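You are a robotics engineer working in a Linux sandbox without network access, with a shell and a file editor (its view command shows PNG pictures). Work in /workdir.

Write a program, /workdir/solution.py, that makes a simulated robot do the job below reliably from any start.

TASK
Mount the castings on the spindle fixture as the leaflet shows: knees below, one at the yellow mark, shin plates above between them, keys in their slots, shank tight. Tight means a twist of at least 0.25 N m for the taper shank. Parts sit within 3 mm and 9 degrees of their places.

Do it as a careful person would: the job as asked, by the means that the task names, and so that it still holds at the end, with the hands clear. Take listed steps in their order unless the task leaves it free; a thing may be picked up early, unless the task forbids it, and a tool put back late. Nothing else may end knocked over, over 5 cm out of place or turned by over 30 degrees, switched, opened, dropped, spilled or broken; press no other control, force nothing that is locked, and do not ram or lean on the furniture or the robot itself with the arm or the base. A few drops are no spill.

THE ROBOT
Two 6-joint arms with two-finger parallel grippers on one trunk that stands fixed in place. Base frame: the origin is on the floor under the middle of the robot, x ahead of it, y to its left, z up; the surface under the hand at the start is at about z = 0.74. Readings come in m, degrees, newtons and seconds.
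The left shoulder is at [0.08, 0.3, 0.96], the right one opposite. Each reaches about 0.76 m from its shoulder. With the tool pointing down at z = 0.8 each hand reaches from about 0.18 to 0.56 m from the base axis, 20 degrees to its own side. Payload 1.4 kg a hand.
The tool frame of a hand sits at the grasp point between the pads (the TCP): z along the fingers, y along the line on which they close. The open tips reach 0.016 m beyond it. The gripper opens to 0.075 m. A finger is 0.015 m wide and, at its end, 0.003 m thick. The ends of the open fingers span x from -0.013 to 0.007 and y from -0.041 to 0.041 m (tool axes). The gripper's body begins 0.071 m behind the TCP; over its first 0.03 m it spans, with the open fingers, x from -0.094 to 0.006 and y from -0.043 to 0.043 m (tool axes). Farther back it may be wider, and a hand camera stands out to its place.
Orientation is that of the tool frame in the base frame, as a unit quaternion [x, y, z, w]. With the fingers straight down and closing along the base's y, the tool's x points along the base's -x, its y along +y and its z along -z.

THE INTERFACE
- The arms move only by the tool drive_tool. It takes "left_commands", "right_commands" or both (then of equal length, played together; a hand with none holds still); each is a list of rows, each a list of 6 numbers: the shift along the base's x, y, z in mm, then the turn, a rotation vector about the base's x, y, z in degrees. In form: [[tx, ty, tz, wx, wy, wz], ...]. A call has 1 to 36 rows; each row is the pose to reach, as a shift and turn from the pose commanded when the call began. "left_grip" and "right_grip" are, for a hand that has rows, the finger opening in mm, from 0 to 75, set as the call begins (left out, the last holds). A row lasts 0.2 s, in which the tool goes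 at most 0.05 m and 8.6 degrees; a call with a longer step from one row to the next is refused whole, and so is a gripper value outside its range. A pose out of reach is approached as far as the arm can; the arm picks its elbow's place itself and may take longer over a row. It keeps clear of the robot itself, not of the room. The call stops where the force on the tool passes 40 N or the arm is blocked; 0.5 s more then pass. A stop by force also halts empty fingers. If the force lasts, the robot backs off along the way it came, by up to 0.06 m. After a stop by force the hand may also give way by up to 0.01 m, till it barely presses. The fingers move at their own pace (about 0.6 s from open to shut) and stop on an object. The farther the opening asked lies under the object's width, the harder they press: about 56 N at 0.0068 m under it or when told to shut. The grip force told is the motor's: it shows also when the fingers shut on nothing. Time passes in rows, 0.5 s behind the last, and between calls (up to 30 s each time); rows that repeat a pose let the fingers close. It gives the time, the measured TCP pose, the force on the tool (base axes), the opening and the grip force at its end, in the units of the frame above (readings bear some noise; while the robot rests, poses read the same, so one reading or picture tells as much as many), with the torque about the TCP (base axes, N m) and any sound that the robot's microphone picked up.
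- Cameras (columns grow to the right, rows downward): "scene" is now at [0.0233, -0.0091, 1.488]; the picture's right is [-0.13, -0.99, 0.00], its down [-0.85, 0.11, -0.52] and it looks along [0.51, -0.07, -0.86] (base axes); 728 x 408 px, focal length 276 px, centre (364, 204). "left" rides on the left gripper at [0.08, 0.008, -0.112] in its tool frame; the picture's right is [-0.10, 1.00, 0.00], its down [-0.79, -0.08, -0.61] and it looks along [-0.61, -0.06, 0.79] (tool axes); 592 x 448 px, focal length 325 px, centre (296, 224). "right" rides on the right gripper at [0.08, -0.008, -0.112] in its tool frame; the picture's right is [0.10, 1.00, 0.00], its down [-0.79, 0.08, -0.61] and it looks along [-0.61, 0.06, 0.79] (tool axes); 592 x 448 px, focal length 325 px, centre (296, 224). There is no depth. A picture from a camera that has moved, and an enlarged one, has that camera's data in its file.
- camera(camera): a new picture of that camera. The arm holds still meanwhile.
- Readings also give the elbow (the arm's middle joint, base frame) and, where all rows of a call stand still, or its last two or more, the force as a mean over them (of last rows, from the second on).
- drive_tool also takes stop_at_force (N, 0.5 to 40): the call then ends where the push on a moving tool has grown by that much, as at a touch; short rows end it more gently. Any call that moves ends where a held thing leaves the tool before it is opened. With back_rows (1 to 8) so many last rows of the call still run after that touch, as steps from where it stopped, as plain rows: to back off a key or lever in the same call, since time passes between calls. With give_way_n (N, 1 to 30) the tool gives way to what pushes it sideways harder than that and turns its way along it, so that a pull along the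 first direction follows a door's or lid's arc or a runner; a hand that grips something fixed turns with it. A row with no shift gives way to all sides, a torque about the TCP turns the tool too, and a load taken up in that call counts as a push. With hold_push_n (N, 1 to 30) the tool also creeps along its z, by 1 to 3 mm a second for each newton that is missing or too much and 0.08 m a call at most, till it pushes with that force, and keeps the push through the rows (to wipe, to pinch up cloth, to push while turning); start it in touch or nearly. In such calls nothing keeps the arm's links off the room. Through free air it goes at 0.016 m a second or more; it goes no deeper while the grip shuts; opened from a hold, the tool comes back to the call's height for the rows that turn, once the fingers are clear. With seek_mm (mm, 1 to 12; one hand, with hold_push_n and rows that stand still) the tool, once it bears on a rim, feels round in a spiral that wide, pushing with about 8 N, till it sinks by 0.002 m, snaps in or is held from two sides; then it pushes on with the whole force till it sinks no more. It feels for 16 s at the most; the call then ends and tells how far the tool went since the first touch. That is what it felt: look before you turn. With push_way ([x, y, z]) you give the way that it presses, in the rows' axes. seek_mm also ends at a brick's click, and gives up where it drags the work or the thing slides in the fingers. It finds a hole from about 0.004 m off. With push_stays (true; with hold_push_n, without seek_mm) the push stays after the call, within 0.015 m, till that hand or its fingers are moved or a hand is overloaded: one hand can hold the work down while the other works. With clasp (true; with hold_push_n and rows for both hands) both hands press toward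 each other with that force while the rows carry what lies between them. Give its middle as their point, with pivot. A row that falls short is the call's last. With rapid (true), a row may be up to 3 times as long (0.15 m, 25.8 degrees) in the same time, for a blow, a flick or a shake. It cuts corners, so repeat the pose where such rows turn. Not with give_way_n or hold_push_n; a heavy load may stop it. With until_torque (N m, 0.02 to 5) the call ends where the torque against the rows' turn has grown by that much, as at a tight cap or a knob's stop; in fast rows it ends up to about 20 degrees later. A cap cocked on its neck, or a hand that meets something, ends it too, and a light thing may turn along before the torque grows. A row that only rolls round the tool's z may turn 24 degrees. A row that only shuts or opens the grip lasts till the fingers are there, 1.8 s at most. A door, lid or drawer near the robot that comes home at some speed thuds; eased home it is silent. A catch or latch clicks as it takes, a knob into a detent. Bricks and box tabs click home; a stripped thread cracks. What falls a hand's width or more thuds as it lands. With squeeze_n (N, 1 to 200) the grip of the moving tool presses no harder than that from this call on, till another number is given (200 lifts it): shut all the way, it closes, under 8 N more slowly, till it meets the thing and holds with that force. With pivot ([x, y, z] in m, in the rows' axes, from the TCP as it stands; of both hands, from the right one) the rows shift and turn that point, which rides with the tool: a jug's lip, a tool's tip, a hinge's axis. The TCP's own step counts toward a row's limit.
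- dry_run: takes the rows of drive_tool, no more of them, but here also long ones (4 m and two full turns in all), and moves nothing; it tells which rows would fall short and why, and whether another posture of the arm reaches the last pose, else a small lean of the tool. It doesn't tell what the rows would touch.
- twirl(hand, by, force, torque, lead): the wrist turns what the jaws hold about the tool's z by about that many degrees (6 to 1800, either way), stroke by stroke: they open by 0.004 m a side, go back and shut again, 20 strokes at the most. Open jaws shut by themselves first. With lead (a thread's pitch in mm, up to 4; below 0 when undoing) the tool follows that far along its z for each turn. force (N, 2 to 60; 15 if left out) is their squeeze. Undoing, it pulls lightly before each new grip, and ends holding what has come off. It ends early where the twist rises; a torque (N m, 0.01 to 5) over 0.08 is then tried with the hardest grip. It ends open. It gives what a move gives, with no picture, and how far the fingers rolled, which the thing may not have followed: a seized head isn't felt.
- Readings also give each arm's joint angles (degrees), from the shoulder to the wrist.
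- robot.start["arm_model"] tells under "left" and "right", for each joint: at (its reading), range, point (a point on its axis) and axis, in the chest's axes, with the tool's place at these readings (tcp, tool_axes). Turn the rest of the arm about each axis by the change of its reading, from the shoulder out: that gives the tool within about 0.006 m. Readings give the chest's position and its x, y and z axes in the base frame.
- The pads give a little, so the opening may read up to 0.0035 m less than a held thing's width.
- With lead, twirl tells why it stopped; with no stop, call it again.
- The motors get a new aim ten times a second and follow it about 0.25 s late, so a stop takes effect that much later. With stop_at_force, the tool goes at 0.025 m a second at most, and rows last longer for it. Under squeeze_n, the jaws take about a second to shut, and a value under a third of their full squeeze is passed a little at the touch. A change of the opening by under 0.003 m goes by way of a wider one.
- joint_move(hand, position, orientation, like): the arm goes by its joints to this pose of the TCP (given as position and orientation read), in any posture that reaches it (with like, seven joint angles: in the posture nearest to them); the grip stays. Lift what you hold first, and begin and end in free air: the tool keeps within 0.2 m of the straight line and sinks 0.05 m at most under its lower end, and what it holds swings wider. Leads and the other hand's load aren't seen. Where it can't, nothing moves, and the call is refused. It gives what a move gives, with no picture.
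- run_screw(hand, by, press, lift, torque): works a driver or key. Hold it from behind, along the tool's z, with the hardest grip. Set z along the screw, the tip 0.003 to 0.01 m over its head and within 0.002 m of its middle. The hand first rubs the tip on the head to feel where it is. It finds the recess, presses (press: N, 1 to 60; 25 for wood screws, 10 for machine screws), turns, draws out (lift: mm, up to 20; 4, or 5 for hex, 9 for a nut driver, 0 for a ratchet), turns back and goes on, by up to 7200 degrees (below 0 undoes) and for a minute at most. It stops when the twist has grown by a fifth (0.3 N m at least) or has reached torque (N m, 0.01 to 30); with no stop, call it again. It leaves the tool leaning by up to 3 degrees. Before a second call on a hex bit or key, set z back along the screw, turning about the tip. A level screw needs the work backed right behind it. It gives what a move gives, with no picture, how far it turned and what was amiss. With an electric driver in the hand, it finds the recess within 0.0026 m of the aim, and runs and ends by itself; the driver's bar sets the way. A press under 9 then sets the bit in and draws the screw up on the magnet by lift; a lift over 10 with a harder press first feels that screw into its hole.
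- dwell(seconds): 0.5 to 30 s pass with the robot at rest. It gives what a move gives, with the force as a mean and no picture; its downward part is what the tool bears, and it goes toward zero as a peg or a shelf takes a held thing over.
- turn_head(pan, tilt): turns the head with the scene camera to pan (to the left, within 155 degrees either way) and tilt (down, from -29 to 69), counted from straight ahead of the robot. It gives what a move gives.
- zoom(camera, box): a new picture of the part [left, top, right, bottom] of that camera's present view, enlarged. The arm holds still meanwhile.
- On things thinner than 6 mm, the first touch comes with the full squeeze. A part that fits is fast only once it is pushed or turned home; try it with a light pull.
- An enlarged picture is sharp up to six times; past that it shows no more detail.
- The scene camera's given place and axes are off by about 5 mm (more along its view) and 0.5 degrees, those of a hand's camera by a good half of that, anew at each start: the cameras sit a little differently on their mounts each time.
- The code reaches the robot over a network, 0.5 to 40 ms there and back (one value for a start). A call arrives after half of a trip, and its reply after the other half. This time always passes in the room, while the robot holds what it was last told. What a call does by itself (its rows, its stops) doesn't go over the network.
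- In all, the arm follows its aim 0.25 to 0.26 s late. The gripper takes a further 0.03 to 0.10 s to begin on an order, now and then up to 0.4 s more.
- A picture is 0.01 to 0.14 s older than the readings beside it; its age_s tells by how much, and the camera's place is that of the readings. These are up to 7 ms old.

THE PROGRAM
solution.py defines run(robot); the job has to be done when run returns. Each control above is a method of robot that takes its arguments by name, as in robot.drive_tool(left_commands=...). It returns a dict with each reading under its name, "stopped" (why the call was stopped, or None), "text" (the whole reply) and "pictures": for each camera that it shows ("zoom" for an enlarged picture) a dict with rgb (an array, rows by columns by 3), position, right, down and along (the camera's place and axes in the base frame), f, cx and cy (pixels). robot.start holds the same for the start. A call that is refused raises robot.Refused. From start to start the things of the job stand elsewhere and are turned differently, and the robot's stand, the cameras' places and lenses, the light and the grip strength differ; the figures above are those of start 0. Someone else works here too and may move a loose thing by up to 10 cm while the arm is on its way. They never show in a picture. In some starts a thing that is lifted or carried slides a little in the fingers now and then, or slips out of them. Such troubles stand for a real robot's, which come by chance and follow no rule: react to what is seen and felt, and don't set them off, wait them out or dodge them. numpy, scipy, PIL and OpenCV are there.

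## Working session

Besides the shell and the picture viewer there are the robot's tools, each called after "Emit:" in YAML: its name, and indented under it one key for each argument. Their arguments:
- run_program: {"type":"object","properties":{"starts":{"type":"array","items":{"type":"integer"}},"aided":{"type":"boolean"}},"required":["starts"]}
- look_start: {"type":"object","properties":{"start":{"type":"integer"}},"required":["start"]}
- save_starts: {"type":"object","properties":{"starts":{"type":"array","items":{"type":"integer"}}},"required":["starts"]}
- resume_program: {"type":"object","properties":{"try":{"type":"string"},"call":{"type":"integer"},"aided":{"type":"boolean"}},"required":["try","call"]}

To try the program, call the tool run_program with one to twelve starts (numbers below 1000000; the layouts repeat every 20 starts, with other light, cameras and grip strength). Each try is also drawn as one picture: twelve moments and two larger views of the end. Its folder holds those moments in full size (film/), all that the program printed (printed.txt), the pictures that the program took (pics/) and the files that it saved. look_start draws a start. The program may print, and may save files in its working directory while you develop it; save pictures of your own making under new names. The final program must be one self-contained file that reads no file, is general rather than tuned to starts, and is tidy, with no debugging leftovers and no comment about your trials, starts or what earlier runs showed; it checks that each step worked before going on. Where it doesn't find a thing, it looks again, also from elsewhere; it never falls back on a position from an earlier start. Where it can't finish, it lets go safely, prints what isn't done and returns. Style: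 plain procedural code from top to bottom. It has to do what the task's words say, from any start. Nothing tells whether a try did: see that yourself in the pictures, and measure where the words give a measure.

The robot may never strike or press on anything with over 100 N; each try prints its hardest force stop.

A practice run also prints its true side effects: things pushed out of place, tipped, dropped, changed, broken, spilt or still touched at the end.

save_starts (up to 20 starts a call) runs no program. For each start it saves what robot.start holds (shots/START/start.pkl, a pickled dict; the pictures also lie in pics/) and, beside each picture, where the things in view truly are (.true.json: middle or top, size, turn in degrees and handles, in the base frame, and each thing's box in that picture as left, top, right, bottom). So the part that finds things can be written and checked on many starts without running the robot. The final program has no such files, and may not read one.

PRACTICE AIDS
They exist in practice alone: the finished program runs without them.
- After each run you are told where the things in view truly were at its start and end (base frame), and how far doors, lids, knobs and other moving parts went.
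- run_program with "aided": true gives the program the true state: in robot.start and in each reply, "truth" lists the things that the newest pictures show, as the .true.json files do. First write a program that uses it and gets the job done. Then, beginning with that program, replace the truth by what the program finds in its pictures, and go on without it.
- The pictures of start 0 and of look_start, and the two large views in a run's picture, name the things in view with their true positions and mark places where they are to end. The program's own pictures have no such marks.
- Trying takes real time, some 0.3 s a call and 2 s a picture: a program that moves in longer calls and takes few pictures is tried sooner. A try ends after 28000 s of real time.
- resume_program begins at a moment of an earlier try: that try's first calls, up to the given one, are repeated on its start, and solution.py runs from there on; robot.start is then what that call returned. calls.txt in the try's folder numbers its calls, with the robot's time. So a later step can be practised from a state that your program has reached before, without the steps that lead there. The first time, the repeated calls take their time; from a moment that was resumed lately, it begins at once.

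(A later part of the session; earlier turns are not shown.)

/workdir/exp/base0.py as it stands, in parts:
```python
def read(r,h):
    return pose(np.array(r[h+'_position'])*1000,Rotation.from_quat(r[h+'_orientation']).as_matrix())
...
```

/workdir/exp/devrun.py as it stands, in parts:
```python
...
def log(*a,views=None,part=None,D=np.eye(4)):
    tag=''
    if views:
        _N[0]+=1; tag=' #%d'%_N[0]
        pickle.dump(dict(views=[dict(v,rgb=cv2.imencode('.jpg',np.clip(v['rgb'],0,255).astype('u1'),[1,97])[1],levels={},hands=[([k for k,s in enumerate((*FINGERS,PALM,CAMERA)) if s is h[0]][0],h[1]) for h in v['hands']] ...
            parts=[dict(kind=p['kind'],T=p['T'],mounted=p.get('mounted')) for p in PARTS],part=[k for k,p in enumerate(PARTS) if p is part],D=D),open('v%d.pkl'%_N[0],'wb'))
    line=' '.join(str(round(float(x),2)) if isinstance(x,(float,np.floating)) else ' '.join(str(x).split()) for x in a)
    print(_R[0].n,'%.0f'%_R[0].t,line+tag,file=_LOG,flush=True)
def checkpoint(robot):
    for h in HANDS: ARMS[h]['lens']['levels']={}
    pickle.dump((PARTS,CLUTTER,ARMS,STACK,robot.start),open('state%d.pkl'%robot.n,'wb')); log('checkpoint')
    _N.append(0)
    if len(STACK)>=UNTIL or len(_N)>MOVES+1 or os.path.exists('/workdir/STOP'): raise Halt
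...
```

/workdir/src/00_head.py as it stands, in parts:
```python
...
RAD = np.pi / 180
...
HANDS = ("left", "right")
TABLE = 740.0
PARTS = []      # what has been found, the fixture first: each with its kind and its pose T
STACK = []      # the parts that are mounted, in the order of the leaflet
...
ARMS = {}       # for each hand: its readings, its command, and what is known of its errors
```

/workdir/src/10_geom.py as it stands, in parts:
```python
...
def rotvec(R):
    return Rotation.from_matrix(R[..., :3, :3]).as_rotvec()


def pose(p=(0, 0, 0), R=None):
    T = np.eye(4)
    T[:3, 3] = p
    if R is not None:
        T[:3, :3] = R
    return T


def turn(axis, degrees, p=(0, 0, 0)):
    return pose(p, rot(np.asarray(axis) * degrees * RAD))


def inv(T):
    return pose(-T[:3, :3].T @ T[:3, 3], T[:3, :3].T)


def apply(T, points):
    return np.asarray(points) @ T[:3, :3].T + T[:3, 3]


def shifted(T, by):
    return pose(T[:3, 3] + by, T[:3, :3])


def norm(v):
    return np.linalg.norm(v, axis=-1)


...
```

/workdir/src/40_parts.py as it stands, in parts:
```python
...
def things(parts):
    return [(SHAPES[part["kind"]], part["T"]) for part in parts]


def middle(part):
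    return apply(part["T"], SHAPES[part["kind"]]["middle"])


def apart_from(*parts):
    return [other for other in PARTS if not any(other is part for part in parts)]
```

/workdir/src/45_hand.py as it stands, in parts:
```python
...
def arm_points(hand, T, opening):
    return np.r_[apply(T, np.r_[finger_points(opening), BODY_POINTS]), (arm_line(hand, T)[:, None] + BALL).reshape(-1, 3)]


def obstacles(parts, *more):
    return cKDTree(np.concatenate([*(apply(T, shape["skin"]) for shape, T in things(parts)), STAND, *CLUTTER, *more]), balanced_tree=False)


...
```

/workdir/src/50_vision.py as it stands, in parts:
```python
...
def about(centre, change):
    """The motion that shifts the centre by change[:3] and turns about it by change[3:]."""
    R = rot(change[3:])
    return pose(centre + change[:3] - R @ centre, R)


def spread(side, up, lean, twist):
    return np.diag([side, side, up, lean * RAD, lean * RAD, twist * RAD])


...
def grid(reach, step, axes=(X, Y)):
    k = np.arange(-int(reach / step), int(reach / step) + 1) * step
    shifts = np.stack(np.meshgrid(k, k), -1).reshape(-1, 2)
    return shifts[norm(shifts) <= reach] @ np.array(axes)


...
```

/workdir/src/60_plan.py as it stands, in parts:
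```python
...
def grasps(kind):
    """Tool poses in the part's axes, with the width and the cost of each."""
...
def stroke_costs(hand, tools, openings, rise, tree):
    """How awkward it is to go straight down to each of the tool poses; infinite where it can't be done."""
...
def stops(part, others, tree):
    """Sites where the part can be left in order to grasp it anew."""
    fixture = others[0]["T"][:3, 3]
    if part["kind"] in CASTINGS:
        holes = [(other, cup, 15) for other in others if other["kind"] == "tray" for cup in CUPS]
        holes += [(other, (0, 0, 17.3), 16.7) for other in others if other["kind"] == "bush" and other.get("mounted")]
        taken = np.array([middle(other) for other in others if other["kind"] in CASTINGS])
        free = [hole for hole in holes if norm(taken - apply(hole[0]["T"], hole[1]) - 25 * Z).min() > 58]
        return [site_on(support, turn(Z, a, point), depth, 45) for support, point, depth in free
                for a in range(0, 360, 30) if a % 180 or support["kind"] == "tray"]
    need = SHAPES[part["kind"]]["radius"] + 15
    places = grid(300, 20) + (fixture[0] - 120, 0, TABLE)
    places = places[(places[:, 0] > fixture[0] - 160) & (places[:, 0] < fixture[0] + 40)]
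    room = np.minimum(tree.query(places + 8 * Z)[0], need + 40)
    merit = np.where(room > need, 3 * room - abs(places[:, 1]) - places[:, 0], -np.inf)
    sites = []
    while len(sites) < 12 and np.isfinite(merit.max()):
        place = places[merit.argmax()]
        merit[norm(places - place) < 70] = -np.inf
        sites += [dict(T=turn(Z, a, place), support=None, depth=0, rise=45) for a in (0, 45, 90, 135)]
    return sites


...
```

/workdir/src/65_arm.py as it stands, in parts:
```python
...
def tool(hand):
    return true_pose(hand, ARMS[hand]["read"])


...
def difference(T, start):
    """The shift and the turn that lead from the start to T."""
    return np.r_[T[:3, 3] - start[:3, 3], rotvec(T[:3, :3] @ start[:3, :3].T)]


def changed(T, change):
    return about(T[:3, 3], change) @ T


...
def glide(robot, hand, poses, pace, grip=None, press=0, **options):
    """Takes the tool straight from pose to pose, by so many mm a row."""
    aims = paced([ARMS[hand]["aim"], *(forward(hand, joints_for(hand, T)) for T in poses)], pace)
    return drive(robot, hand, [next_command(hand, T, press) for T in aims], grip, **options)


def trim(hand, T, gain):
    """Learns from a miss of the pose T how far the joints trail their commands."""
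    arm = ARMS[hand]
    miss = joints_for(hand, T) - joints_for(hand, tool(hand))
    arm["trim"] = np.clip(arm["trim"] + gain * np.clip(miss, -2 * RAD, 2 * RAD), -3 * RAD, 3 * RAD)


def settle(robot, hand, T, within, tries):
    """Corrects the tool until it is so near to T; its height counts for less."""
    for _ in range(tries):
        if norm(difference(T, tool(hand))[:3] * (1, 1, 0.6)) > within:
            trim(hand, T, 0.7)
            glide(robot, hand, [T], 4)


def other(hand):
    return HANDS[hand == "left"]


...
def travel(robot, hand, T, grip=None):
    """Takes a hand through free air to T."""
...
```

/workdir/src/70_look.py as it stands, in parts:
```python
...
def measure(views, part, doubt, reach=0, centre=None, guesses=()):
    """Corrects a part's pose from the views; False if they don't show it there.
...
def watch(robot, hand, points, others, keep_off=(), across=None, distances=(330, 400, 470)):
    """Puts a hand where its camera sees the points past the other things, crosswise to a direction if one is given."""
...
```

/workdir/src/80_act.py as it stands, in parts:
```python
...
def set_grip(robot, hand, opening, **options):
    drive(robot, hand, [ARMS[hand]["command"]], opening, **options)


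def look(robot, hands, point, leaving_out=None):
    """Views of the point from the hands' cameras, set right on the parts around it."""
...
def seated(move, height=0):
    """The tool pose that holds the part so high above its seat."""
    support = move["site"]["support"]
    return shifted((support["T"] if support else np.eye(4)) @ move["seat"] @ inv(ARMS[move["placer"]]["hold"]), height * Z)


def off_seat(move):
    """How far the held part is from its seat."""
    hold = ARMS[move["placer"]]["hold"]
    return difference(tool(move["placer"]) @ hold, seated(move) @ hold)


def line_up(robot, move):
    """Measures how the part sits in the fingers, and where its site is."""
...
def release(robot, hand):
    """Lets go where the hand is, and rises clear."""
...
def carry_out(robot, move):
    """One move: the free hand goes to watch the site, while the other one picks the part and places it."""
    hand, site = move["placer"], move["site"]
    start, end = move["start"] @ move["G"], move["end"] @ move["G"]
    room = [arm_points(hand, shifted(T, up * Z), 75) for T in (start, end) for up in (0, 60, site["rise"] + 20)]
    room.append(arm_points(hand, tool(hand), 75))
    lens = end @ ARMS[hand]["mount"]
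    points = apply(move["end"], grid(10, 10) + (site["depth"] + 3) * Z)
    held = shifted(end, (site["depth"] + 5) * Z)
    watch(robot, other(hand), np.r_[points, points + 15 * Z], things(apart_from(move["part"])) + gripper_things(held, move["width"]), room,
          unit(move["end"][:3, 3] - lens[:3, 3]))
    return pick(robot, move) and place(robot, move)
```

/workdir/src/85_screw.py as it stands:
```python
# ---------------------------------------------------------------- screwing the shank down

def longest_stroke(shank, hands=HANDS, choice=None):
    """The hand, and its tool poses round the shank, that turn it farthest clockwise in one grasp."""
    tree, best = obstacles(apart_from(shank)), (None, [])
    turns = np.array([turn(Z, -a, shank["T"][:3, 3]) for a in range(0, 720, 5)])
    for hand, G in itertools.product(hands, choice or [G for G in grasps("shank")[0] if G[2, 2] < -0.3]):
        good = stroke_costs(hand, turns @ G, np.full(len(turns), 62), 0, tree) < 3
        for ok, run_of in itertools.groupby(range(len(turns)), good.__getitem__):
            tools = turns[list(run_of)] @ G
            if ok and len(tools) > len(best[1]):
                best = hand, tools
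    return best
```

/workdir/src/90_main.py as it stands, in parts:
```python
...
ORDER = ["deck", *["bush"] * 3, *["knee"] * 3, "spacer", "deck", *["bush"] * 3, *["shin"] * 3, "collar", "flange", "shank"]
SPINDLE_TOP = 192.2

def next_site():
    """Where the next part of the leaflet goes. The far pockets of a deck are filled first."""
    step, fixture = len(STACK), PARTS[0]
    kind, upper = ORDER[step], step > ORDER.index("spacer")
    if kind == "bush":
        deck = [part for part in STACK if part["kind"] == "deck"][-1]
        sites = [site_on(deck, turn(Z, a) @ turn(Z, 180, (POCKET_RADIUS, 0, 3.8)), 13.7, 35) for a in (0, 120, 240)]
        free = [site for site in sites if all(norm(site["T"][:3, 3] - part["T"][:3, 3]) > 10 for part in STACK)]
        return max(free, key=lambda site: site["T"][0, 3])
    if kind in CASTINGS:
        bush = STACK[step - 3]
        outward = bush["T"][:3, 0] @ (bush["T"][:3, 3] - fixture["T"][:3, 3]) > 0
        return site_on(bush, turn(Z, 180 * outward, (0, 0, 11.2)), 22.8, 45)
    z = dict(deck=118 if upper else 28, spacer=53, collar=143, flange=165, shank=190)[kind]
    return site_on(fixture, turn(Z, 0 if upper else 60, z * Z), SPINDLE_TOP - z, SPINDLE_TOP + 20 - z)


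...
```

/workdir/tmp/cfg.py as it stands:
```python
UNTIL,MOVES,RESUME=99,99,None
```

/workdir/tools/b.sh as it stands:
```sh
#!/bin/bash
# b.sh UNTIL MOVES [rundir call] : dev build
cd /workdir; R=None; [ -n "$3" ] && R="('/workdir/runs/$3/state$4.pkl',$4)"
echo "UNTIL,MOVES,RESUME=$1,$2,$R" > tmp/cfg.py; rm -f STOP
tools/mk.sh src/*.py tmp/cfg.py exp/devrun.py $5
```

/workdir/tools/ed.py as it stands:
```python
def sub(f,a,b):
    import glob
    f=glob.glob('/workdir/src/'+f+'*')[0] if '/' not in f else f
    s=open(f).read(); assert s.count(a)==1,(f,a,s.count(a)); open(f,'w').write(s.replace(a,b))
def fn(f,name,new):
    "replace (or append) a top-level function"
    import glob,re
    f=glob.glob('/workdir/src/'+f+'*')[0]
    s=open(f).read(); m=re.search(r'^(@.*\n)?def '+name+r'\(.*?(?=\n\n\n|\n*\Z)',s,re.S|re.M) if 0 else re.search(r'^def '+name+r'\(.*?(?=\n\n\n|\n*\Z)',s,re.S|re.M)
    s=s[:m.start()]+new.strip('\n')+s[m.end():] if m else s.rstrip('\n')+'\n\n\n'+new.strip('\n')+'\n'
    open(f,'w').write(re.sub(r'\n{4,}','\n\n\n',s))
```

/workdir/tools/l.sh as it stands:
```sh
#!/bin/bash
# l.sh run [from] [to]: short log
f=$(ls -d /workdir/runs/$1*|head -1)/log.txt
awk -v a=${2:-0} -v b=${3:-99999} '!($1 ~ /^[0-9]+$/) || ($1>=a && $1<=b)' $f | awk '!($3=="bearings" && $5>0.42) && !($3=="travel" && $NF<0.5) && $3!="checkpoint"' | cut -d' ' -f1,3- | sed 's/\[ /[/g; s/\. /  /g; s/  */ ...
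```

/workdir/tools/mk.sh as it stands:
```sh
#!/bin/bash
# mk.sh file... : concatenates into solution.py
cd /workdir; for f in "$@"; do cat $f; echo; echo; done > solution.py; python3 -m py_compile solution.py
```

Emit:
run_program:
  starts: [4]
  aided: true

```text
start 4: the program ran to its end; ended at 223 s after 113 calls; force stops 0; side effects: fx flange is still touched; picture: runs/019_start4/film.png
truly, at the start (base frame, m): star deck middle [0.561, -0.109, 0.752], turned 113.0 degrees; socket bush middle [0.338, 0.226, 0.757], turned 147.0 degrees; small knee casting middle [0.578, 0.501, 0.781], turned -103.0 degrees; socket bush middle [0.44, 0.251, 0.757], turned 64.0 degrees; socket bush middle [0.382, 0.057, 0.757], turned -53.0 degrees; small knee casting middle [0.566, 0.331, 0.781], turned -87.0 degrees; star deck middle [0.6, -0.381, 0.752], turned 38.0 degrees; socket bush middle [0.334, 0.357, 0.757], turned -37.0 degrees; small shin plate middle [0.498, 0.507, 0.77], turned -103.0 degrees; socket bush middle [0.315, 0.161, 0.757], turned -54.0 degrees; small shin plate middle [0.492, 0.422, 0.77], turned -95.0 degrees; socket bush middle [0.541, 0.249, 0.757], turned 48.0 degrees; small shin plate middle [0.486, 0.337, 0.77], turned -87.0 degrees; spacer tube middle [0.62, 0.184, 0.772], turned -144.0 degrees; collar middle [0.384, -0.208, 0.751], turned 81.0 degrees; rack flange middle [0.366, -0.318, 0.745], turned -103.0 degrees
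truly, at the end (base frame, m): star deck middle [0.561, -0.109, 0.752], turned 113.0 degrees; socket bush middle [0.338, 0.226, 0.757], turned 147.0 degrees; small knee casting middle [0.578, 0.501, 0.781], turned -103.0 degrees; socket bush middle [0.44, 0.251, 0.757], turned 64.0 degrees; small knee casting middle [0.572, 0.416, 0.781], turned -95.0 degrees; socket bush middle [0.382, 0.057, 0.757], turned -53.0 degrees; small knee casting middle [0.566, 0.331, 0.781], turned -87.0 degrees; socket bush middle [0.334, 0.357, 0.757], turned -37.0 degrees; small shin plate middle [0.498, 0.507, 0.77], turned -103.0 degrees; socket bush middle [0.315, 0.161, 0.757], turned -54.0 degrees; small shin plate middle [0.492, 0.422, 0.77], turned -95.0 degrees; socket bush middle [0.541, 0.249, 0.757], turned 48.0 degrees; small shin plate middle [0.486, 0.337, 0.77], turned -87.0 degrees; spacer tube middle [0.62, 0.184, 0.772], turned -144.0 degrees; collar middle [0.384, -0.208, 0.751], turned 81.0 degrees; rack flange middle [0.499, 0.105, 0.957], turned -68.0 degrees
stack 0
```

```bash
cd /workdir && tools/l.sh 019 30 | cut -c1-330
```

```text
31 width 53.4 54 [-1.2 0.2 -0.3]
32 lifted flange [-3.9 1.3 -3.6] [-0 -0.1 -0.1 0.1 0.2 0.2]
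36 measure flange 0.67 [1.2 1.9 1 ] [-0.7 0.7 0.1] #3
36 off [-0.5 1.7 32.8 -1.2 0.8 0.3] [-0.1 -0.4 -0.4 -0.6 -0.1 -0.2]
36 OFFSET seek 0 [0 0 -0.]
40 hover [0.5 0.2 29.6 -0.1 -0.1 -0.1] [0.0, -0.2, -2.4]
41 seek [7.4 9.3 24.5 6.6 -8.2 -0.5] [-2.9, -3.1, 4.0]
41 TEXT ['time_s: 94.5', 'the right tool went since the first touch: [0.0008, 0.0049, -0.0016]']
42 still [7.3 9.3 24.5 6.6 -8.2 -0.5] [-1.8, -0.6, 4.8]
44 measure flange 0.66 [0.4 -1.1 -0.3] [-7.5 6.6 0.6] #4
44 off [9.7 9.9 27.1 -0.8 -2.1 0.1] [0.2 -0.4 -0.5 -1.1 0.2 -0.2]
45 slide 35.2 [-3.9 3.6 27.5 -0.2 0.3 0.9]
46 eased [-3 1.3 28 0.3 0 0.8]
47 slide 35.2 [-4.7 0.7 27.8 -0.3 0.4 0.8]
48 eased [-3.7 1.6 28.2 0.2 -0.2 0.8]
49 slide 35.2 [-4.6 0 27.9 -0.5 0.7 0.6]
50 eased [-4.8 0.3 29.8 0.2 -0.1 0.7]
50 up [-4.8 0.3 29.8 0.2 -0.1 0.7] [6.5, 4.4, -2.7]
50 OFFSET spiral 0 [0 0 -0.]
54 hover [-0.2 -0.6 24.9 -0.1 0.4 0.1] [0.2, 1.0, -1.9]
55 down [-0.5 -0.9 10.4 -0.4 0.7 0.1] [0.8, 1.9, 1.7]
56 wig1.5 [0.1 -1 9.1 -0.7 0.7 -0.2] [-0.1, 1.2, -3.0]
58 measure flange 0.67 [-0.9 -0.4 0 ] [0.2 0.1 -0.7] #5
58 off [-0.5 -0.8 8.4 -0.5 0.6 -1 ] [0 -0.9 -0.9 -1 1.1 -0.2]
59 slide 22.41 [-0.6 -0.1 8.5 -1.4 0.6 0.2]
60 eased [-1.8 0.6 7.6 0.1 -0.2 0.2]
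61 slide 21.59 [-1.7 0.6 8.3 -0.6 0.6 0.1]
62 eased [-1.6 0.8 12.3 0.3 -0.5 -0.1]
63 slide 26.33 [-1.5 0.4 13.9 -0.8 0.6 -0.2]
64 eased [4.2 -2.8 28.6 1 -1.5 -0.6]
64 up [4.2 -2.8 28.6 1 -1.5 -0.6] [4.9, 5.1, -0.6]
64 OFFSET seek -2 [-1.4 -1.4 0 ]
68 hover [-3.5 -2.4 27.6 -0.5 0.6 0.3] [-0.9, -0.7, 0.2]
69 !! drive_tool stopped in row 1 (right hand): it sank and bears again, or is held from two side ['the right tool went since the first touch: [0.0025, 0.0026, -0.0284]']
69 seek [-0.7 -0.2 -0.7 1.7 -1.6 0.4] [0.8, 1.0, -0.5]
69 TEXT ['time_s: 142.0', 'the right tool went since the first touch: [0.0025, 0.0026, -0.0284]', 'stopped in row 1 (right hand): it sank and bears again, or is held from two sides; the commanded pose
70 still [-0.7 -0.3 -0.9 1.6 -1.6 0.3] [0.6, 0.4, -0.1]
72 measure flange 0.69 [-0.1 -0.2 -0.1] [0.2 -0.1 0 ] #6
72 off [-0.1 -0.6 -1.5 1.8 -1.9 0.3] [-0 -0.9 -1.4 -1.4 0.4 -0 ]
73 slide 12.53 [1 0.7 22.7 0.8 -0.8 -0 ]
74 slide 35.2 [2.1 1.7 46.9 0.7 -0.8 -0 ]
74 up [2.1 1.7 46.9 0.7 -0.8 -0 ] [1.3, 0.3, -3.2]
74 OFFSET spiral -2 [-1.4 -1.4 0 ]
77 hover [-1.5 -1.5 31.5 0.1 -0.2 -0.1] [1.5, 1.7, -2.3]
78 down [-0.7 -0.1 25.2 0.3 -0.6 -0.1] [0.8, -0.6, 0.5]
79 wig1.5 [-0.2 -0.4 26.2 0.5 -0.6 -0 ] [-2.1, -1.7, -1.7]
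80 wig2.5 [-0.3 -0.5 26.6 0.3 -0.6 0.1] [-2.5, -1.8, -1.9]
81 wig3.5 [-0.9 -0.2 26.9 0.4 -0.7 0.1] [3.9, 2.3, -1.6]
83 measure flange 0.68 [0.2 -0.3 0.1] [0.1 0.1 -1.3] #7
83 off [-0.1 -1.3 25.7 0.7 -0.3 -1.4] [-0.1 -0.8 -0.4 -1.6 0.2 -0.1]
84 slide 35.2 [-0 0.9 39.1 0.1 -0.5 0.5]
84 up [-0 0.9 39.1 0.1 -0.5 0.5] [-5.0, -3.8, -3.2]
84 OFFSET seek 2 [1.4 1.5 -0 ]
88 hover [0.3 -0.7 27 -0.5 0.6 -0.1] [-0.6, -0.4, -3.5]
89 seek [-0.7 -2 -2.1 5.8 -6.2 0.1] [5.4, 6.0, 0.7]
89 TEXT ['time_s: 189.4', 'the right tool went since the first touch: [-0.0015, -0.0013, -0.0009]']
90 still [-0.7 -2 -2.1 5.8 -6.2 0.1] [5.1, 6.1, 0.6]
92 measure flange 0.66 [1.3 -0.1 0.3] [-0.7 0.8 -0.3] #8
92 off [1.1 -1.6 -1.5 5.1 -5.7 -0.3] [-0 -0.9 -0.3 -1.5 0.3 0.1]
93 slide 12.48 [1.4 -1.5 7.9 0.1 -0.3 -0.4]
94 eased [0.9 -0.9 6.8 0.5 -0.4 -0.3]
95 slide 20.81 [1.3 -1.4 11.9 0.1 -0.1 -0.4]
96 eased [1.4 -1.5 12 0.4 -0.8 -0.3]
97 slide 26.01 [1.5 -1.9 24.2 0.3 -0.7 -0.3]
98 slide 35.2 [1.5 -1.9 26.6 -0.1 -0.3 -0.2]
99 eased [-1.7 -11.1 28.6 -0.7 0.5 -1 ]
100 slide 35.2 [-4.7 -11.8 28.5 -1.4 1.4 -1.1]
101 eased [0.8 -6.2 43.9 0.8 -1 -0.9]
101 up [0.8 -6.2 43.9 0.8 -1 -0.9] [0.6, 0.6, 0.5]
101 OFFSET spiral 2 [1.4 1.4 -0 ]
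105 hover [0.2 0.5 26.4 -0.5 0.4 0.1] [-1.0, -2.2, -1.0]
106 down [0.4 0.1 16.3 -0.5 0.4 -0 ] [1.9, 0.0, -0.5]
107 wig1.5 [1.2 -0.6 14.4 -0.7 0.3 -0 ] [-0.8, -0.6, -1.4]
109 measure flange 0.68 [0.3 -1.5 -0.2] [2.2 -1.5 -1.2] #9
109 off [1.7 -2 14 1.4 -1.4 -1.4] [0.3 0.2 -1.8 -3 -0.4 -0 ]
110 slide 27.96 [1.8 -1.7 17 -1.3 0.1 -0.1]
111 eased [1.9 -0.8 26.2 0.5 -1 0.1]
112 slide 35.2 [-2.8 -2.9 27.6 -1.3 0.8 -0.3]
113 eased [3.6 3.4 46.4 1.6 -2.5 0.1]
113 up [3.6 3.4 46.4 1.6 -2.5 0.1] [-2.6, -3.2, -2.8]
113 END 0 real 221.14 cpu 15.84
```

```bash
cd /workdir && for r in 017_start1 017_start4; do awk '$3=="MOVE"{printf "\nM%s %s %s tilt%s:",$4,$5,substr($6,1,1),$NF} {gsub(/[\[\]]/," ")} $3=="off"{printf " L%.0f",$6} $3=="settled"{printf " s(%s %s)",$4,$5} $3=="down"{printf " d%s",$7} $3=="slide"{printf " %.0f>%s",$4,$7} $3=="eased"{printf " e%s",$6} $3=="PLACED"{printf " P%s",$7}' runs/$r/log.txt | cut -c1-260; done
```

```text
M0 deck l tilt40.0:
M0 deck r tilt45.0: L169 s(-0.4 0.) d159.9 130>131.3 101>101.6 72>72.4 42>42.2 12>13. -2>2. e1.9 -2>2.2 e2.2 -2>2.6 e1.4 P0.5
M1 bush r tilt25.0: L22 s(-0.6 1.1) d13. d13.2 d5.9 -2>0.2 P-0.2
M2 bush l tilt25.13: L22 s(0.5 0.6) d9.5 -2>0.8 P-0.2
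M3 bush l tilt9.94: L24 s(-0.5 0.6) d8.8 -2>0.3 P0.1
M4 knee l tilt29.37: L27 s(-0.1 0.6) d9.3 -2>0.2 P-0.7
M4 knee l tilt54.86: L31 s(-0.9 0.8) d16.8 -2>-0.2 P-0.3
M4 knee r tilt50.22: L29 s(0.7 0.3) d19. -2>1. P0.7
M5 knee l tilt29.98: L30 s(-0.2 0.5) d8.4 -2>0.6 P0.3
M5 knee l tilt50.1: L31 s(-0.3 -0.6) d17. -2>0.8 P1.7
M6 knee l tilt29.58: L26 s(-0.1 1.3) d17.9 -2>1.3 P1.
M7 spacer l tilt55.0: L145 s(0.4 0.) d132.8 103>104.9 75>74.4 44>43.6 14>12.7 -2>-0.3 P-0.3
M8 deck r tilt35.0: L81 s(0. 0.4) d66. 36>34.9 5>3.2 -2>0.4 P0.4
M9 bush l tilt35.0: L26 s(0.3 -0.4) d11.4 d9. -2>-0.5 P0.4
M10 bush l tilt19.95: L25 s(-0.1 -0.2) d10.2 -2>1. P-0.
M11 bush l tilt9.88: L20 s(-0. -0.3) d11.5 d10.9 -2>0.1 P0.1
M12 shin l tilt19.41: L24 s(-1.1 -0.6) d10.6 -2>0.7 P0.6
M12 shin r tilt54.91: L34 s(0.1 0.3) d20.1 -2>1.7 e0.9 P1.3
M13 shin l tilt25.39: L27 s(-0.3 0.2) d17. -2>0.2 P0.9
M14 shin l tilt19.32: L31 s(-0.3 -0.6) d21.9 d17.7 -2>0.6 P1.3
M15 collar r tilt40.0: L52 s(0.4 1.) d40. 10>9.9 -2>0.9 P-0.1
M16 flange r tilt40.0: L36 s(-0.2 0.) d25.2 d26.2 d23.2 -2>1. P0.3
Mleft 0.0 ( tiltnp.int64(20)): L8 d-3.6 d-7. d-6.1 d-6.5 d-6.8 L-7 L-8

M0 deck l tilt45.0: L170 s(-0.1 -0.) d159.5 130>129.1 99>98. 68>67.6 38>37.8 8>7.4 -2>1.8 e2.4 -2>1.7 e1.7 -2>1.5 e1.1 P0.1
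M1 bush l tilt25.0: L25 s(-0.9 0.1) d8. -2>0. P-0.
M2 bush r tilt55.04: L28 s(0.3 0.8) d9.2 -2>0.7 P0.2
M3 bush l tilt10.03: L24 s(0.1 0.6) d8.7 -2>0.4 P-0.1
M4 knee l tilt40.25: L28 s(-1. -2.) d17.2 -2>0.7 P0.8
M5 knee l tilt35.49: L32 s(-0.6 0.1) d15.8 -2>1.6 e2.3 -2>1.4 P0.8
M6 knee l tilt30.3: L32 s(-0.6 0.5) d16.3 -2>0.4 P1.
M7 spacer l tilt60.0: L149 s(-0.4 -0.9) d136.4 106>109.4 79>105. e106. 76>88.5 e88.7 59>79.9 e80.6 51>70.7 e71. 41>55.4 e54.3 24>31.8 e28.4 -2>4.1 e4.5 -2>4.5 e4.3 -2>4.3 e3.8 18>17.6 32>31.9 46>46.9 61>61.9 76>77.7 92>94.4 108>110.6 125>127.4 141>143.3 L150 s
M8 deck r tilt40.0: L82 s(1.4 2.) d71. 41>40.2 10>7.7 -2>0.3 P0.5
M9 bush l tilt35.0: L24 s(-1.5 -1.2) d10.6 -2>-0.6 P0.1
M10 bush l tilt9.91: L27 s(-0.3 -0.3) d12. d12. d9.2 -2>-0.2 P0.2
M11 bush l tilt19.83: L21 s(0.2 -1.1) d11.8 d8. -2>-0.2 P-0.3
M12 shin l tilt9.98: L22 s(1.1 -0.2) d9.4 -2>0.5 P0.5
M12 shin l tilt35.34: L37 s(-0.7 1.3) d14.8 -2>2.5 e2.8 -2>2.7 e2.5 -2>1.7 e1.6 -2>2.6 e2.1 16>18.1 25>28.3 L34 s(0.3 -0.2) d16.1 -2>1. P0.4
M13 shin l tilt19.69: L32 s(0.5 0.4) d17.7 -2>1. P0.9
M14 shin l tilt20.12: L30 s(-0.5 0.9) d16.7 -2>1. P0.8
M14 shin l tilt20.14: L37 s(-0.2 -1.1) d21.1 d19. -2>1.1 P1.
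M15 collar r tilt45.0: L58 s(-0.3 0.2) d42.5 12>11.1 -2>-0.1 P-0.2
M16 flange r tilt50.0: L38 s(-0.7 -0.) d23.9 -2>19.4 e21.8 -2>19.2 e21.3 -2>19.3 e20.5 29>31.8 L39 s(0.5 0.5) d26.5 d27.4 d30.1 d29.9 d29.4 d28.2 L36 s(1.1 1.4) d25. d25.5 d26.2 d29.9 d30.7 d29.8 L37 s(0.3 0.5) d25.8 d27.9 d29.5 d29.6 d28.7 d28.7
```

```bash
cd /workdir
cat > tmp/t.py <<'EOF'
exec(open('/workdir/tools/ed.py').read())
fn('80','wiggle','''
def spiral(T, centre, radius, degrees):
    """Poses that spiral out from T and back, while they twist to and fro about the centre."""
    return [about(centre, np.sin(a / 8) ** 0.7 * np.r_[radius * np.cos(a), radius * np.sin(a), 0, 0, 0, degrees * RAD * np.sin(a / 2)]) @ T
            for a in np.linspace(1, 8 * np.pi - 1e-6, 24)]
''')
fn('80','enter','''
def work_in(robot, move):
    """Lowers the part into its site, in short steps past each rim. Where it bears, it is pressed lightly and worked about."""
    hand, arm, rims = move["placer"], ARMS[move["placer"]], move["site"]["rims"]
    stalls, stride, height = 0, 8, off_seat(move)[2]
    while arm["part"] and stalls < 3 and height > 1.8 + 0.6 * stalls:
        rim = max([0, *(rim for rim in rims if rim < height + 5)])
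        goal = max(min(rim - 4, height - 6), height - stride, -2.5)
        glide(robot, hand, [seated(move, goal)], 2 + (height - goal) / 8)
        log("down", goal, off_seat(move) / (1, 1, 1, RAD, RAD, RAD))
        stride = min(2 * stride, 26)
        if off_seat(move)[2] > max(goal + 3, 1.8):
            poses = spiral(seated(move, off_seat(move)[2] - 1), move["part"]["T"][:3, 3], 2.5 + stalls, 3 + 3 * stalls)
            glide(robot, hand, poses, 2 + stalls, press=2.5 + stalls / 2)
            log("eased", off_seat(move) / (1, 1, 1, RAD, RAD, RAD))
            stride = 7
        stalls = stalls + 1 if off_seat(move)[2] > height - 2.5 else 0
        height = min(height, off_seat(move)[2])
    return height < 3.2
''')
fn('80','slide','')
fn('80','place','''
def insert(robot, move):
    """Lines the held part up with its site by sight, and lets it in."""
    hand, arm, depth = move["placer"], ARMS[move["placer"]], move["site"]["rims"][0]
    for _ in range(4):
        if off_seat(move)[2] > depth - 4:
            glide(robot, hand, [seated(move, depth + 10)], 8)
            settle(robot, hand, seated(move, depth + 10), 2.5, 1)
        if not (arm["part"] and line_up(robot, move)):
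            return False
        if off_seat(move)[2] > depth - 4 and depth:
            glide(robot, hand, [seated(move, depth + 3)], 4)
            settle(robot, hand, seated(move, depth + 3), 1.2, 2)
            log("settled", off_seat(move) / (1, 1, 1, RAD, RAD, RAD))
        if work_in(robot, move):
            return True
    return False


def place(robot, move):
    """Brings the held part to its site, lets go of it there and looks whether it sits."""
    hand, part, site, arm = move["placer"], move["part"], move["site"], ARMS[move["placer"]]
    support = site["support"]
    move["seat"] = inv(support["T"]) @ move["end"] if support else move["end"]
    travel(robot, hand, seated(move, site["rise"]))
    trim(hand, seated(move, site["rise"]), 0.7)
    if not (arm["part"] and insert(robot, move)):
        return False
    if part["kind"] == "shank" and support:
        start_thread(robot, hand)
    wanted = seated(move) @ arm["hold"]
    release(robot, hand)
    part["T"] = wanted
    if not measure(look(robot, HANDS if support else [hand], middle(part), part), part, spread(1, 1.5, 1.5, 4), 5):
        part["lost"] = True
        return False
    off = difference(part["T"], wanted)
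    log("PLACED", part["kind"], off[:3], off[3:] / RAD)
    sits = norm(off[:3]) < 2.5 and norm(off[3:]) < 7 * RAD
    if sits and support is PARTS[0]:
        part["T"] = changed(wanted, off * (0, 0, 0, 0, 0, 1))
    return sits
''')
sub('80','''(site["depth"] + 3)''','''(site["rims"][0] + 3)''')
sub('80','''(site["depth"] + 5)''','''(site["rims"][0] + 5)''')
fn('60','site_on','''
def site_on(support, offset, rims, rise):
    """A place for a part on or in another. It comes down from the height rise, and may catch at the heights of the rims."""
    return dict(T=support["T"] @ offset, support=support, offset=offset, rims=rims, rise=rise)
''')
sub('60','site_on(support, turn(Z, a, point), depth, 45)','site_on(support, turn(Z, a, point), [depth], 45)')
sub('60','depth=0, rise=45','rims=[0], rise=45')
sub('90','13.7, 35)','[13.7], 35)')
sub('90','22.8, 45)','[22.8, 6], 45)')
sub('90','shank=190)[kind]\n    return site_on(fixture, turn(Z, 0 if upper else 60, z * Z), SPINDLE_TOP - z, SPINDLE_TOP + 20 - z)','shank=183)[kind]\n    return site_on(fixture, turn(Z, 0 if upper else 60, z * Z), [SPINDLE_TOP - z, HEXAGON_TOP - z], SPINDLE_TOP + 20 - z)')
sub('90','SPINDLE_TOP = 192.2','SPINDLE_TOP, HEXAGON_TOP = 192.2, 160')
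open('/workdir/src/85_screw.py','w').write('''# ---------------------------------------------------------------- screwing the shank down

PITCH, SHANK_SEAT = 1.5, 176


def longest_stroke(shank, hands, choice):
    """The hand and the grasp, with their turns about the shank, that turn it farthest clockwise at one go."""
    tree, best = obstacles(apart_from(shank)), (None, None, [])
    turns = np.array([turn(Z, -a) for a in range(0, 720, 5)])
    for hand, G in itertools.product(hands, choice):
        good = stroke_costs(hand, pose(shank["T"][:3, 3]) @ turns @ G, np.full(len(turns), 62), 0, tree) < 2
        for ok, indices in itertools.groupby(range(len(turns)), good.__getitem__):
            stroke = turns[list(indices)]
            if ok and len(stroke) > len(best[2]):
                best = hand, G, stroke
    return best


def start_thread(robot, hand):
    """Turns the shank that has just been set on back, and then forward into its thread."""
    arm = ARMS[hand]
    _, G, turns = longest_stroke(arm["part"], [hand], [inv(arm["hold"])])
    tools = pose(apply(PARTS[0]["T"], (arm["part"]["T"][2, 3] - TABLE) * Z)) @ turns @ G
    here = norm(rotvec(tools @ inv(tool(hand)))).argmin()
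    log("thread", len(tools), here)
    glide(robot, hand, tools[here::-1], 8, press=2)
    glide(robot, hand, tools, 8, press=2)


def twist(robot, hand, tools):
    """One stroke on the shank. Gives by how many degrees the shank held the hand back at its end."""
    arm = ARMS[hand]
    settle(robot, hand, tools[0], 2.5, 2)
    set_grip(robot, hand, 0)
    log("grip", arm["opening"], difference(tool(hand), tools[0]) / (1, 1, 1, RAD, RAD, RAD))
    glide(robot, hand, tools, 8)
    lag = difference(tool(hand), tools[-1])
    log("stroke", arm["opening"], lag / (1, 1, 1, RAD, RAD, RAD), robot.last[hand + "_moment"], robot.last[hand + "_contact_force"])
    glide(robot, hand, [tool(hand)], 8, 68)
    return lag[5] / RAD


def tighten(robot):
    shank = STACK[-1]
    hand, G, turns = longest_stroke(shank, HANDS, [G for G in grasps("shank")[0] if G[2, 2] < -0.3])
    log("NOTE stroke", hand, len(turns), np.arccos(-G[2, 2]) / RAD, G[2, 0])
    tools = pose(shank["T"][:3, 3]) @ turns @ G
    room = [arm_points(hand, shifted(T, up * Z), 75) for T in tools[::4] for up in (0, 60)]
    watch(robot, other(hand), apply(shank["T"], grid(15, 15) + 8 * Z), things(apart_from(shank)), room)
    travel(robot, hand, shifted(tools[len(tools) // 2], 45 * Z), 68)
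    glide(robot, hand, tools[len(tools) // 2::-1], 8)
    for k in range(22):
        lag = twist(robot, hand, tools)
        measure(look(robot, [other(hand)], middle(shank), shank), shank, spread(0.3, 1.5, 1, 0.01), 0)
        log("height", shank["T"][2, 3] - TABLE)
        shank["T"] = pose(apply(PARTS[0]["T"], (shank["T"][2, 3] - TABLE) * Z))
        tools = pose(shank["T"][:3, 3]) @ turns @ G
        glide(robot, hand, tools[::-1], 8)
''')
EOF
python tmp/t.py && cat > exp/e12.py <<'EOF'
ORDER[:]=['flange','shank','spacer']
_mn=mount_next
def mount_next(robot):
    if len(STACK)<2: return _mn(robot)
    checkpoint(robot); tighten(robot); raise Halt
EOF
tools/b.sh 99 99 "" "" exp/e12.py
```

```text
(no output)
```

Emit:
run_program:
  starts: [4,17]
  aided: true

```text
start 4: the program ran to its end; ended at 432 s after 199 calls; force stops 0; side effects: none; picture: runs/020_start4/film.png
truly, at the start (base frame, m): star deck middle [0.561, -0.109, 0.752], turned 113.0 degrees; socket bush middle [0.338, 0.226, 0.757], turned 147.0 degrees; small knee casting middle [0.578, 0.501, 0.781], turned -103.0 degrees; socket bush middle [0.44, 0.251, 0.757], turned 64.0 degrees; socket bush middle [0.382, 0.057, 0.757], turned -53.0 degrees; small knee casting middle [0.566, 0.331, 0.781], turned -87.0 degrees; star deck middle [0.6, -0.381, 0.752], turned 38.0 degrees; socket bush middle [0.334, 0.357, 0.757], turned -37.0 degrees; small shin plate middle [0.498, 0.507, 0.77], turned -103.0 degrees; socket bush middle [0.315, 0.161, 0.757], turned -54.0 degrees; small shin plate middle [0.492, 0.422, 0.77], turned -95.0 degrees; socket bush middle [0.541, 0.249, 0.757], turned 48.0 degrees; small shin plate middle [0.486, 0.337, 0.77], turned -87.0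 degrees; spacer tube middle [0.62, 0.184, 0.772], turned -144.0 degrees; collar middle [0.384, -0.208, 0.751], turned 81.0 degrees; rack flange middle [0.366, -0.318, 0.745], turned -103.0 degrees
truly, at the end (base frame, m): star deck middle [0.561, -0.109, 0.752], turned 113.0 degrees; socket bush middle [0.338, 0.226, 0.757], turned 147.0 degrees; small knee casting middle [0.578, 0.501, 0.781], turned -103.0 degrees; socket bush middle [0.44, 0.251, 0.757], turned 64.0 degrees; small knee casting middle [0.572, 0.416, 0.781], turned -95.0 degrees; socket bush middle [0.382, 0.057, 0.757], turned -53.0 degrees; small knee casting middle [0.566, 0.331, 0.781], turned -87.0 degrees; star deck middle [0.6, -0.381, 0.752], turned 38.0 degrees; socket bush middle [0.334, 0.357, 0.757], turned -37.0 degrees; small shin plate middle [0.498, 0.507, 0.77], turned -103.0 degrees; socket bush middle [0.315, 0.161, 0.757], turned -54.0 degrees; small shin plate middle [0.492, 0.422, 0.77], turned -95.0 degrees; socket bush middle [0.541, 0.249, 0.757], turned 48.0 degrees; small shin plate middle [0.486, 0.337, 0.77], turned -87.0 degrees; spacer tube middle [0.62, 0.184, 0.772], turned -144.0 degrees; collar middle [0.384, -0.208, 0.751], turned 81.0 degrees
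stack 2

start 17: the program ran to its end; ended at 423 s after 186 calls; force stops 0; side effects: none; picture: runs/020_start17/film.png
truly, at the start (base frame, m): star deck middle [0.466, -0.274, 0.752], turned 108.0 degrees; socket bush middle [0.331, 0.119, 0.757], turned -111.0 degrees; small knee casting middle [0.548, 0.263, 0.781], turned -97.0 degrees; socket bush middle [0.386, 0.132, 0.757], turned 103.0 degrees; small knee casting middle [0.551, 0.178, 0.781], turned -89.0 degrees; socket bush middle [0.552, -0.037, 0.757], turned -26.0 degrees; small knee casting middle [0.554, 0.093, 0.781], turned -81.0 degrees; star deck middle [0.53, -0.535, 0.752], turned 52.0 degrees; socket bush middle [0.356, 0.317, 0.757], turned -159.0 degrees; small shin plate middle [0.468, 0.26, 0.77], turned -97.0 degrees; socket bush middle [0.47, 0.017, 0.757], turned 77.0 degrees; small shin plate middle [0.471, 0.175, 0.77], turned -89.0 degrees; socket bush middle [0.303, 0.359, 0.757], turned -44.0 degrees; small shin plate middle [0.474, 0.09, 0.77], turned -81.0 degrees; spacer tube middle [0.314, -0.185, 0.772], turned 127.0 degrees; collar middle [0.301, -0.307, 0.751], turned -14.0 degrees
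truly, at the end (base frame, m): star deck middle [0.466, -0.274, 0.752], turned 108.0 degrees; socket bush middle [0.331, 0.119, 0.757], turned -111.0 degrees; small knee casting middle [0.548, 0.263, 0.781], turned -97.0 degrees; socket bush middle [0.386, 0.132, 0.757], turned 103.0 degrees; small knee casting middle [0.551, 0.178, 0.781], turned -89.0 degrees; socket bush middle [0.552, -0.037, 0.757], turned -26.0 degrees; small knee casting middle [0.554, 0.093, 0.781], turned -81.0 degrees; star deck middle [0.53, -0.535, 0.752], turned 52.0 degrees; socket bush middle [0.356, 0.317, 0.757], turned -159.0 degrees; small shin plate middle [0.468, 0.26, 0.77], turned -97.0 degrees; socket bush middle [0.47, 0.017, 0.757], turned 77.0 degrees; small shin plate middle [0.471, 0.175, 0.77], turned -89.0 degrees; socket bush middle [0.303, 0.359, 0.757], turned -44.0 degrees; small shin plate middle [0.474, 0.09, 0.77], turned -81.0 degrees; spacer tube middle [0.314, -0.185, 0.772], turned 127.0 degrees; collar middle [0.301, -0.307, 0.751], turned -14.0 degrees
stack 2
```

```bash
cd /workdir && tools/l.sh 020_start4 30 | cut -c1-130 | grep -v "measure shank" | head -100
```

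```text
30 lifted flange [-2.2 -1.2 -1.8] [-0.3 -0.2 -0.2 -0 -0.2 -0.1]
34 measure flange 0.65 [-0.9 -0.5 -1.3] [-0.7 1.7 -0.3] #3
34 off [-1.7 -0.8 33 -1.3 1.7 -0.1] [-0.1 -0.3 -0.6 -0.6 -0.3 -0.3]
36 settled [-0.8 0.1 30.2 0.3 0.2 0 ]
37 down 23.2 [-0.3 -0.1 21.4 0 0.1 -0 ]
38 down 5.44 [-0.4 -0.4 4.1 0.1 -0 -0.1]
39 down -2.5 [-0.2 0.5 -1.8 0 -0.1 -0.2]
44 measure flange 0.67 [0.8 0.2 -1.1] [0 0.6 1 ] #4
44 PLACED flange [0.9 0.2 -1.1] [0 0.6 1 ]
44 MOVE 1 shank right goal 0.0 24 [365.6 -140.4 764.4] tilt 45.0
44 watch left 4.18 4.18
47 pick off [-0.2 -1.3 -0.3]
48 width 39.3 41.4 [0.4 -0.8 -0.4]
49 lifted shank [-5.1 -4 -5.2] [-0 -0.1 -0.3 -0 0 -0.1]
54 off [-2.2 -0.6 20 -1.4 0.5 -1 ] [-0.1 -0.7 -1.1 -1.1 0.1 -0.1]
56 settled [0.8 -0.8 12.6 0.1 -0.2 -0.1]
57 down 5.2 [0.2 -0.8 4.9 0.1 -0 -0.1]
58 down -1.09 [-0 -0.5 2.4 0.1 -0.2 0.2]
59 eased [-0.2 -0.7 1.4 -0.3 0.2 0.1]
59 thread 17 7
66 PLACED shank [0.1 -0 2.7] [0 -0.7 2.5]
66 MOVE 1 shank left goal 0.0 20 [507.5 97.7 950.7] tilt 25.0
66 watch right 4.75 inf
70 pick off [-1.1 0.9 -0.8]
71 width 39.0 41.4 [0.3 1.5 -1.6]
72 lifted shank [0.6 1 -43.6] [-0 -0.5 0.8 -0.5 -0.1 -0.1]
75 off [-0.5 -0.2 2.5 0.5 -0.3 0.2] [0 -1.6 -0.7 0.6 -0.2 0.1]
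76 down -2.5 [-0 0.3 0.9 0.2 -0.6 0.2]
76 thread 26 14
83 PLACED shank [-0.2 -0.1 1.8] [-0.2 -0.3 1.9]
83 NOTE stroke left 31 50.0 -0.77
83 watch right 2.49 3.23
88 grip 39.8 [-2.2 1.3 0.6 0.6 0.7 -0.2]
89 stroke 39.3 [-0.7 -0.9 -1.6 -0 -0.6 -1.3] [-0.14, -0.36, 0.05] [-9.9, -0.3, -3.8]
91 height 184.26
93 grip 39.4 [-0.7 2.8 0.5 0.6 0.8 -0 ]
94 stroke 39.5 [-1.3 -3.5 -2.2 -0.4 -0.6 -1.4] [-0.15, -0.43, 0.07] [-14.1, -1.7, -4.7]
96 height 183.74
98 grip 39.6 [-0.4 2.9 1.5 0.7 0.7 -0.2]
99 stroke 39.6 [-1.4 -3.8 -1.3 -0.8 -0.6 -1.4] [0.04, -0.43, 0.11] [-15.0, -1.1, -3.7]
101 height 183.12
105 grip 39.4 [-2.2 0.6 -1.2 0.4 0.4 -0.2]
106 stroke 39.4 [-1.1 -1.8 -2.6 -0.3 -0.6 -0.9] [-0.21, -0.33, 0.06] [-8.5, 0.5, -0.3]
108 height 182.55
110 grip 39.6 [-2.1 1 -1.7 0.7 0.3 -0.1]
111 stroke 39.6 [-1.1 -2.3 -4.3 -0.2 -0.5 -0.9] [-0.13, -0.38, 0.09] [-8.5, -0.8, -3.2]
113 height 181.98
115 grip 39.2 [-1.9 1.1 -1.8 0.5 0.4 -0.2]
116 stroke 39.2 [-1.3 -2.5 -4.5 -0.3 -0.4 -1 ] [-0.19, -0.34, 0.06] [-10.9, 0.2, -4.3]
118 height 181.34
120 grip 39.3 [-2.1 0.9 -1.2 0.5 0.6 -0.3]
121 stroke 38.8 [-0.9 -1.7 -3.9 -0.4 -0.3 -0.8] [-0.26, -0.36, 0.04] [-7.4, -0.2, -3.2]
123 height 180.7
125 grip 39.3 [-1.4 1.7 -2.2 0.6 0.4 -0 ]
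126 stroke 38.8 [-1.6 -2.8 -5.4 -0.5 -0.1 -0.3] [-0.07, 0.04, 0.09] [-4.8, -1.3, -2.9]
128 height 180.02
130 grip 38.7 [-1.8 1 -2 0.5 0.3 0.3]
131 stroke 38.3 [-1.2 -2.4 -4.5 -0.3 -0.3 -0.4] [-0.03, -0.19, 0.06] [-11.1, -1.0, 0.1]
133 height 179.34
135 grip 38.5 [-1.9 1.2 -0.3 0.5 0.4 -0.1]
136 stroke 38.5 [-1.1 -2.3 -2.5 -0.6 -0.4 -1.1] [-0.08, -0.22, 0.04] [-2.3, -1.8, -0.4]
138 height 178.67
140 grip 38.5 [-1.9 1.2 -2.8 0.5 0.4 -0 ]
141 stroke 38.5 [-1.1 -2.5 -5.1 -0.1 -0.5 -1.2] [-0.18, -0.38, 0.05] [-10.1, -0.1, -4.2]
143 height 177.92
145 grip 38.4 [-2.2 0.7 -1.4 0.5 0.3 -0.2]
146 stroke 38.4 [-1.5 -2 -4 -0 -0.6 -0.7] [-0.1, -0.27, 0.14] [-11.5, -1.0, -3.8]
148 height 177.27
150 grip 38.5 [-1.8 1.5 -1.2 0.6 0.4 -0.3]
151 stroke 38.5 [-0.8 -2.4 -4 -0.3 -0.5 -0.8] [-0.11, -0.33, 0.09] [-13.8, -0.8, -2.5]
153 height 176.59
155 grip 38.6 [-2 0.9 -1.8 0.4 0.3 0 ]
156 stroke 37.8 [-3.3 -12.3 -3.8 -1.9 0.5 -0.8] [-0.02, -0.08, 0.13] [-3.8, -3.8, -2.2]
158 height 176.25
160 grip 39.6 [-1.7 1.7 -2.8 0.7 0.6 -0.2]
161 stroke 31.3 [-5.7 -23.3 3.9 -4.2 0.3 -1.4] [-0.09, -0.07, 0.32] [2.4, -6.0, -0.3]
163 height 176.2
165 grip 39.7 [-1.9 1.3 -0.1 0.5 0.1 -0.1]
166 stroke 31.6 [-5.7 -23.8 5.3 -4.4 0.5 -1.2] [0.02, -0.03, 0.48] [-12.8, -6.2, -2.5]
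168 height 176.16
170 grip 39.6 [-2.2 1 -0.3 0.5 0.5 -0.2]
171 stroke 31.5 [-6 -23.8 4.9 -4.2 0.7 -1.4] [0.1, -0.06, 0.55] [-12.3, -5.8, -3.0]
173 height 176.13
175 grip 39.6 [-2.3 0.8 -1.5 0.5 0.4 -0 ]
176 stroke 31.3 [-5.8 -23.1 2.9 -4.2 0.7 -1.2] [0.0, -0.09, 0.54] [-11.1, -6.0, -3.1]
178 height 176.12
180 grip 39.1 [-1.6 1.5 -1.3 0.5 0.3 -0.3]
181 stroke 33.7 [-4.8 -20.4 2.2 -4 0.4 -1.4] [-0.02, -0.18, 0.18] [4.0, -4.3, 0.3]
183 height 176.08
185 grip 39.7 [-2.2 0.9 -1.8 0.6 0.5 -0.3]
186 stroke 31.5 [-6 -23 3.1 -4.2 0.4 -1.3] [-0.02, -0.12, 0.58] [-12.4, -6.0, -2.9]
188 height 176.06
190 grip 39.9 [-2 1.2 -0.7 0.5 0.2 0.1]
191 stroke 31.9 [-5.4 -21.9 3.9 -3.9 0.7 -1.1] [0.05, -0.18, 0.64] [-12.8, -6.3, -3.6]
193 height 176.1
195 grip 39.8 [-1.6 1.5 -1.3 0.5 0.3 0.2]
196 stroke 31.6 [-5.2 -22.7 4.3 -4 0.7 -1 ] [0.06, 0.03, 0.47] [1.2, -6.8, -0.3]
198 height 176.07
199 END 2 real 482.96 cpu 19.8
```

```bash
cd /workdir && tools/l.sh 020_start17 30 | cut -c1-130 | grep -v -E "measure shank|grip" | awk 'NR<26 || NR>44' | head -42
```

```text
31 width 52.1 54 [-2.1 0.8 -0.8]
32 lifted flange [-2.6 0.5 0 ] [0.1 -0.5 0.2 0.1 0.1 -0 ]
36 measure flange 0.64 [2.8 1.9 -3.8] [2.9 -3.4 1 ] #3
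36 off [1.4 2.1 33 2.2 -3.2 1.3] [-0.1 -0.3 -0.1 -0.2 0 0.1]
39 settled [0.6 0.4 30.6 -0 -0.1 -0.1]
40 down 23.2 [-0.1 0.1 20.1 -0.2 -0 0.1]
41 down 4.09 [0.3 -0 3.6 -0.1 -0.2 0.2]
42 down -2.5 [0.6 0.4 -1.6 0.1 -0.4 0.2]
47 measure flange 0.7 [0.6 -0.7 -1.2] [0.2 0.7 0.4] #4
47 PLACED flange [0.7 -0.7 -1.2] [0.2 0.7 0.4]
47 MOVE 1 shank right goal 0.06 19 [269.3 -443.3 764.3] tilt 20.0
47 watch left 4.01 4.01
50 pick off [-0.9 0.6 0.2]
51 width 39.1 41.4 [-0.7 0.8 -0.2]
52 lifted shank [-2.5 2.7 -0.2] [0.2 -0.3 0.1 -0.1 0 0 ]
57 off [0.3 3.1 23 -1.1 0.1 -0.6] [-0 -0.6 -0.5 -0.3 0.2 0.1]
58 settled [0.2 0.1 12.3 -0.6 -0 -0.2]
59 down 5.2 [1 -0.8 6.4 -0.3 0.1 -0.2]
60 down 0.41 [0.7 -0.3 2.9 -0.1 -0.1 -0.1]
61 down -2.5 [0.9 -0.2 2.7 0 -0.3 -0.1]
62 eased [0.7 -0 2.3 -0.2 -0.2 -0.3]
62 thread 33 15
69 PLACED shank [-0.1 0.1 1.9] [-0.5 -0.4 1.6]
69 NOTE stroke right 34 20.0 -0.34
69 watch left 2.42 3.24
121 height 178.21
124 stroke 39.6 [-1.3 1.9 0.3 0.7 0.5 0.1] [-0.01, 0.26, 0.07] [-4.0, -3.4, 0.4]
126 height 177.55
129 stroke 38.5 [-0.4 0.3 0.1 0.6 0.5 -0.5] [0.17, -0.23, 0.09] [4.1, 2.7, 0.5]
131 height 176.93
134 stroke 39.5 [-1.7 1.4 3.3 0.3 0.5 3.6] [0.28, -0.2, 0.74] [-9.1, -6.2, 0.9]
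136 height 176.83
139 stroke 39.7 [-0.8 1.1 0.7 0 1.1 3.4] [0.58, -0.44, 0.79] [-5.2, -5.0, 0.6]
141 height 176.94
144 stroke 27.1 [12.6 -19 1.8 -3.8 -2.2 -1.3] [0.02, 0.32, 0.0] [11.8, 2.4, 3.0]
146 height 176.93
150 stroke 39.3 [-0.4 0.6 -0.3 -0.4 0.8 4.1] [0.48, -0.3, 0.85] [-2.0, -3.5, 0.1]
152 height 177.04
155 !! drive_tool stopped in row 20 (right hand): the held thing left the tool; the commanded pose []
155 stroke 0.0 [37 -9.6 8.2 -3.2 -7.8 35.2] [0.04, -0.1, -0.09] [7.7, 3.7, 2.0]
157 height 177.13
162 !! drive_tool stopped in row 20 (right hand): the held thing left the tool; the commanded pose []
```

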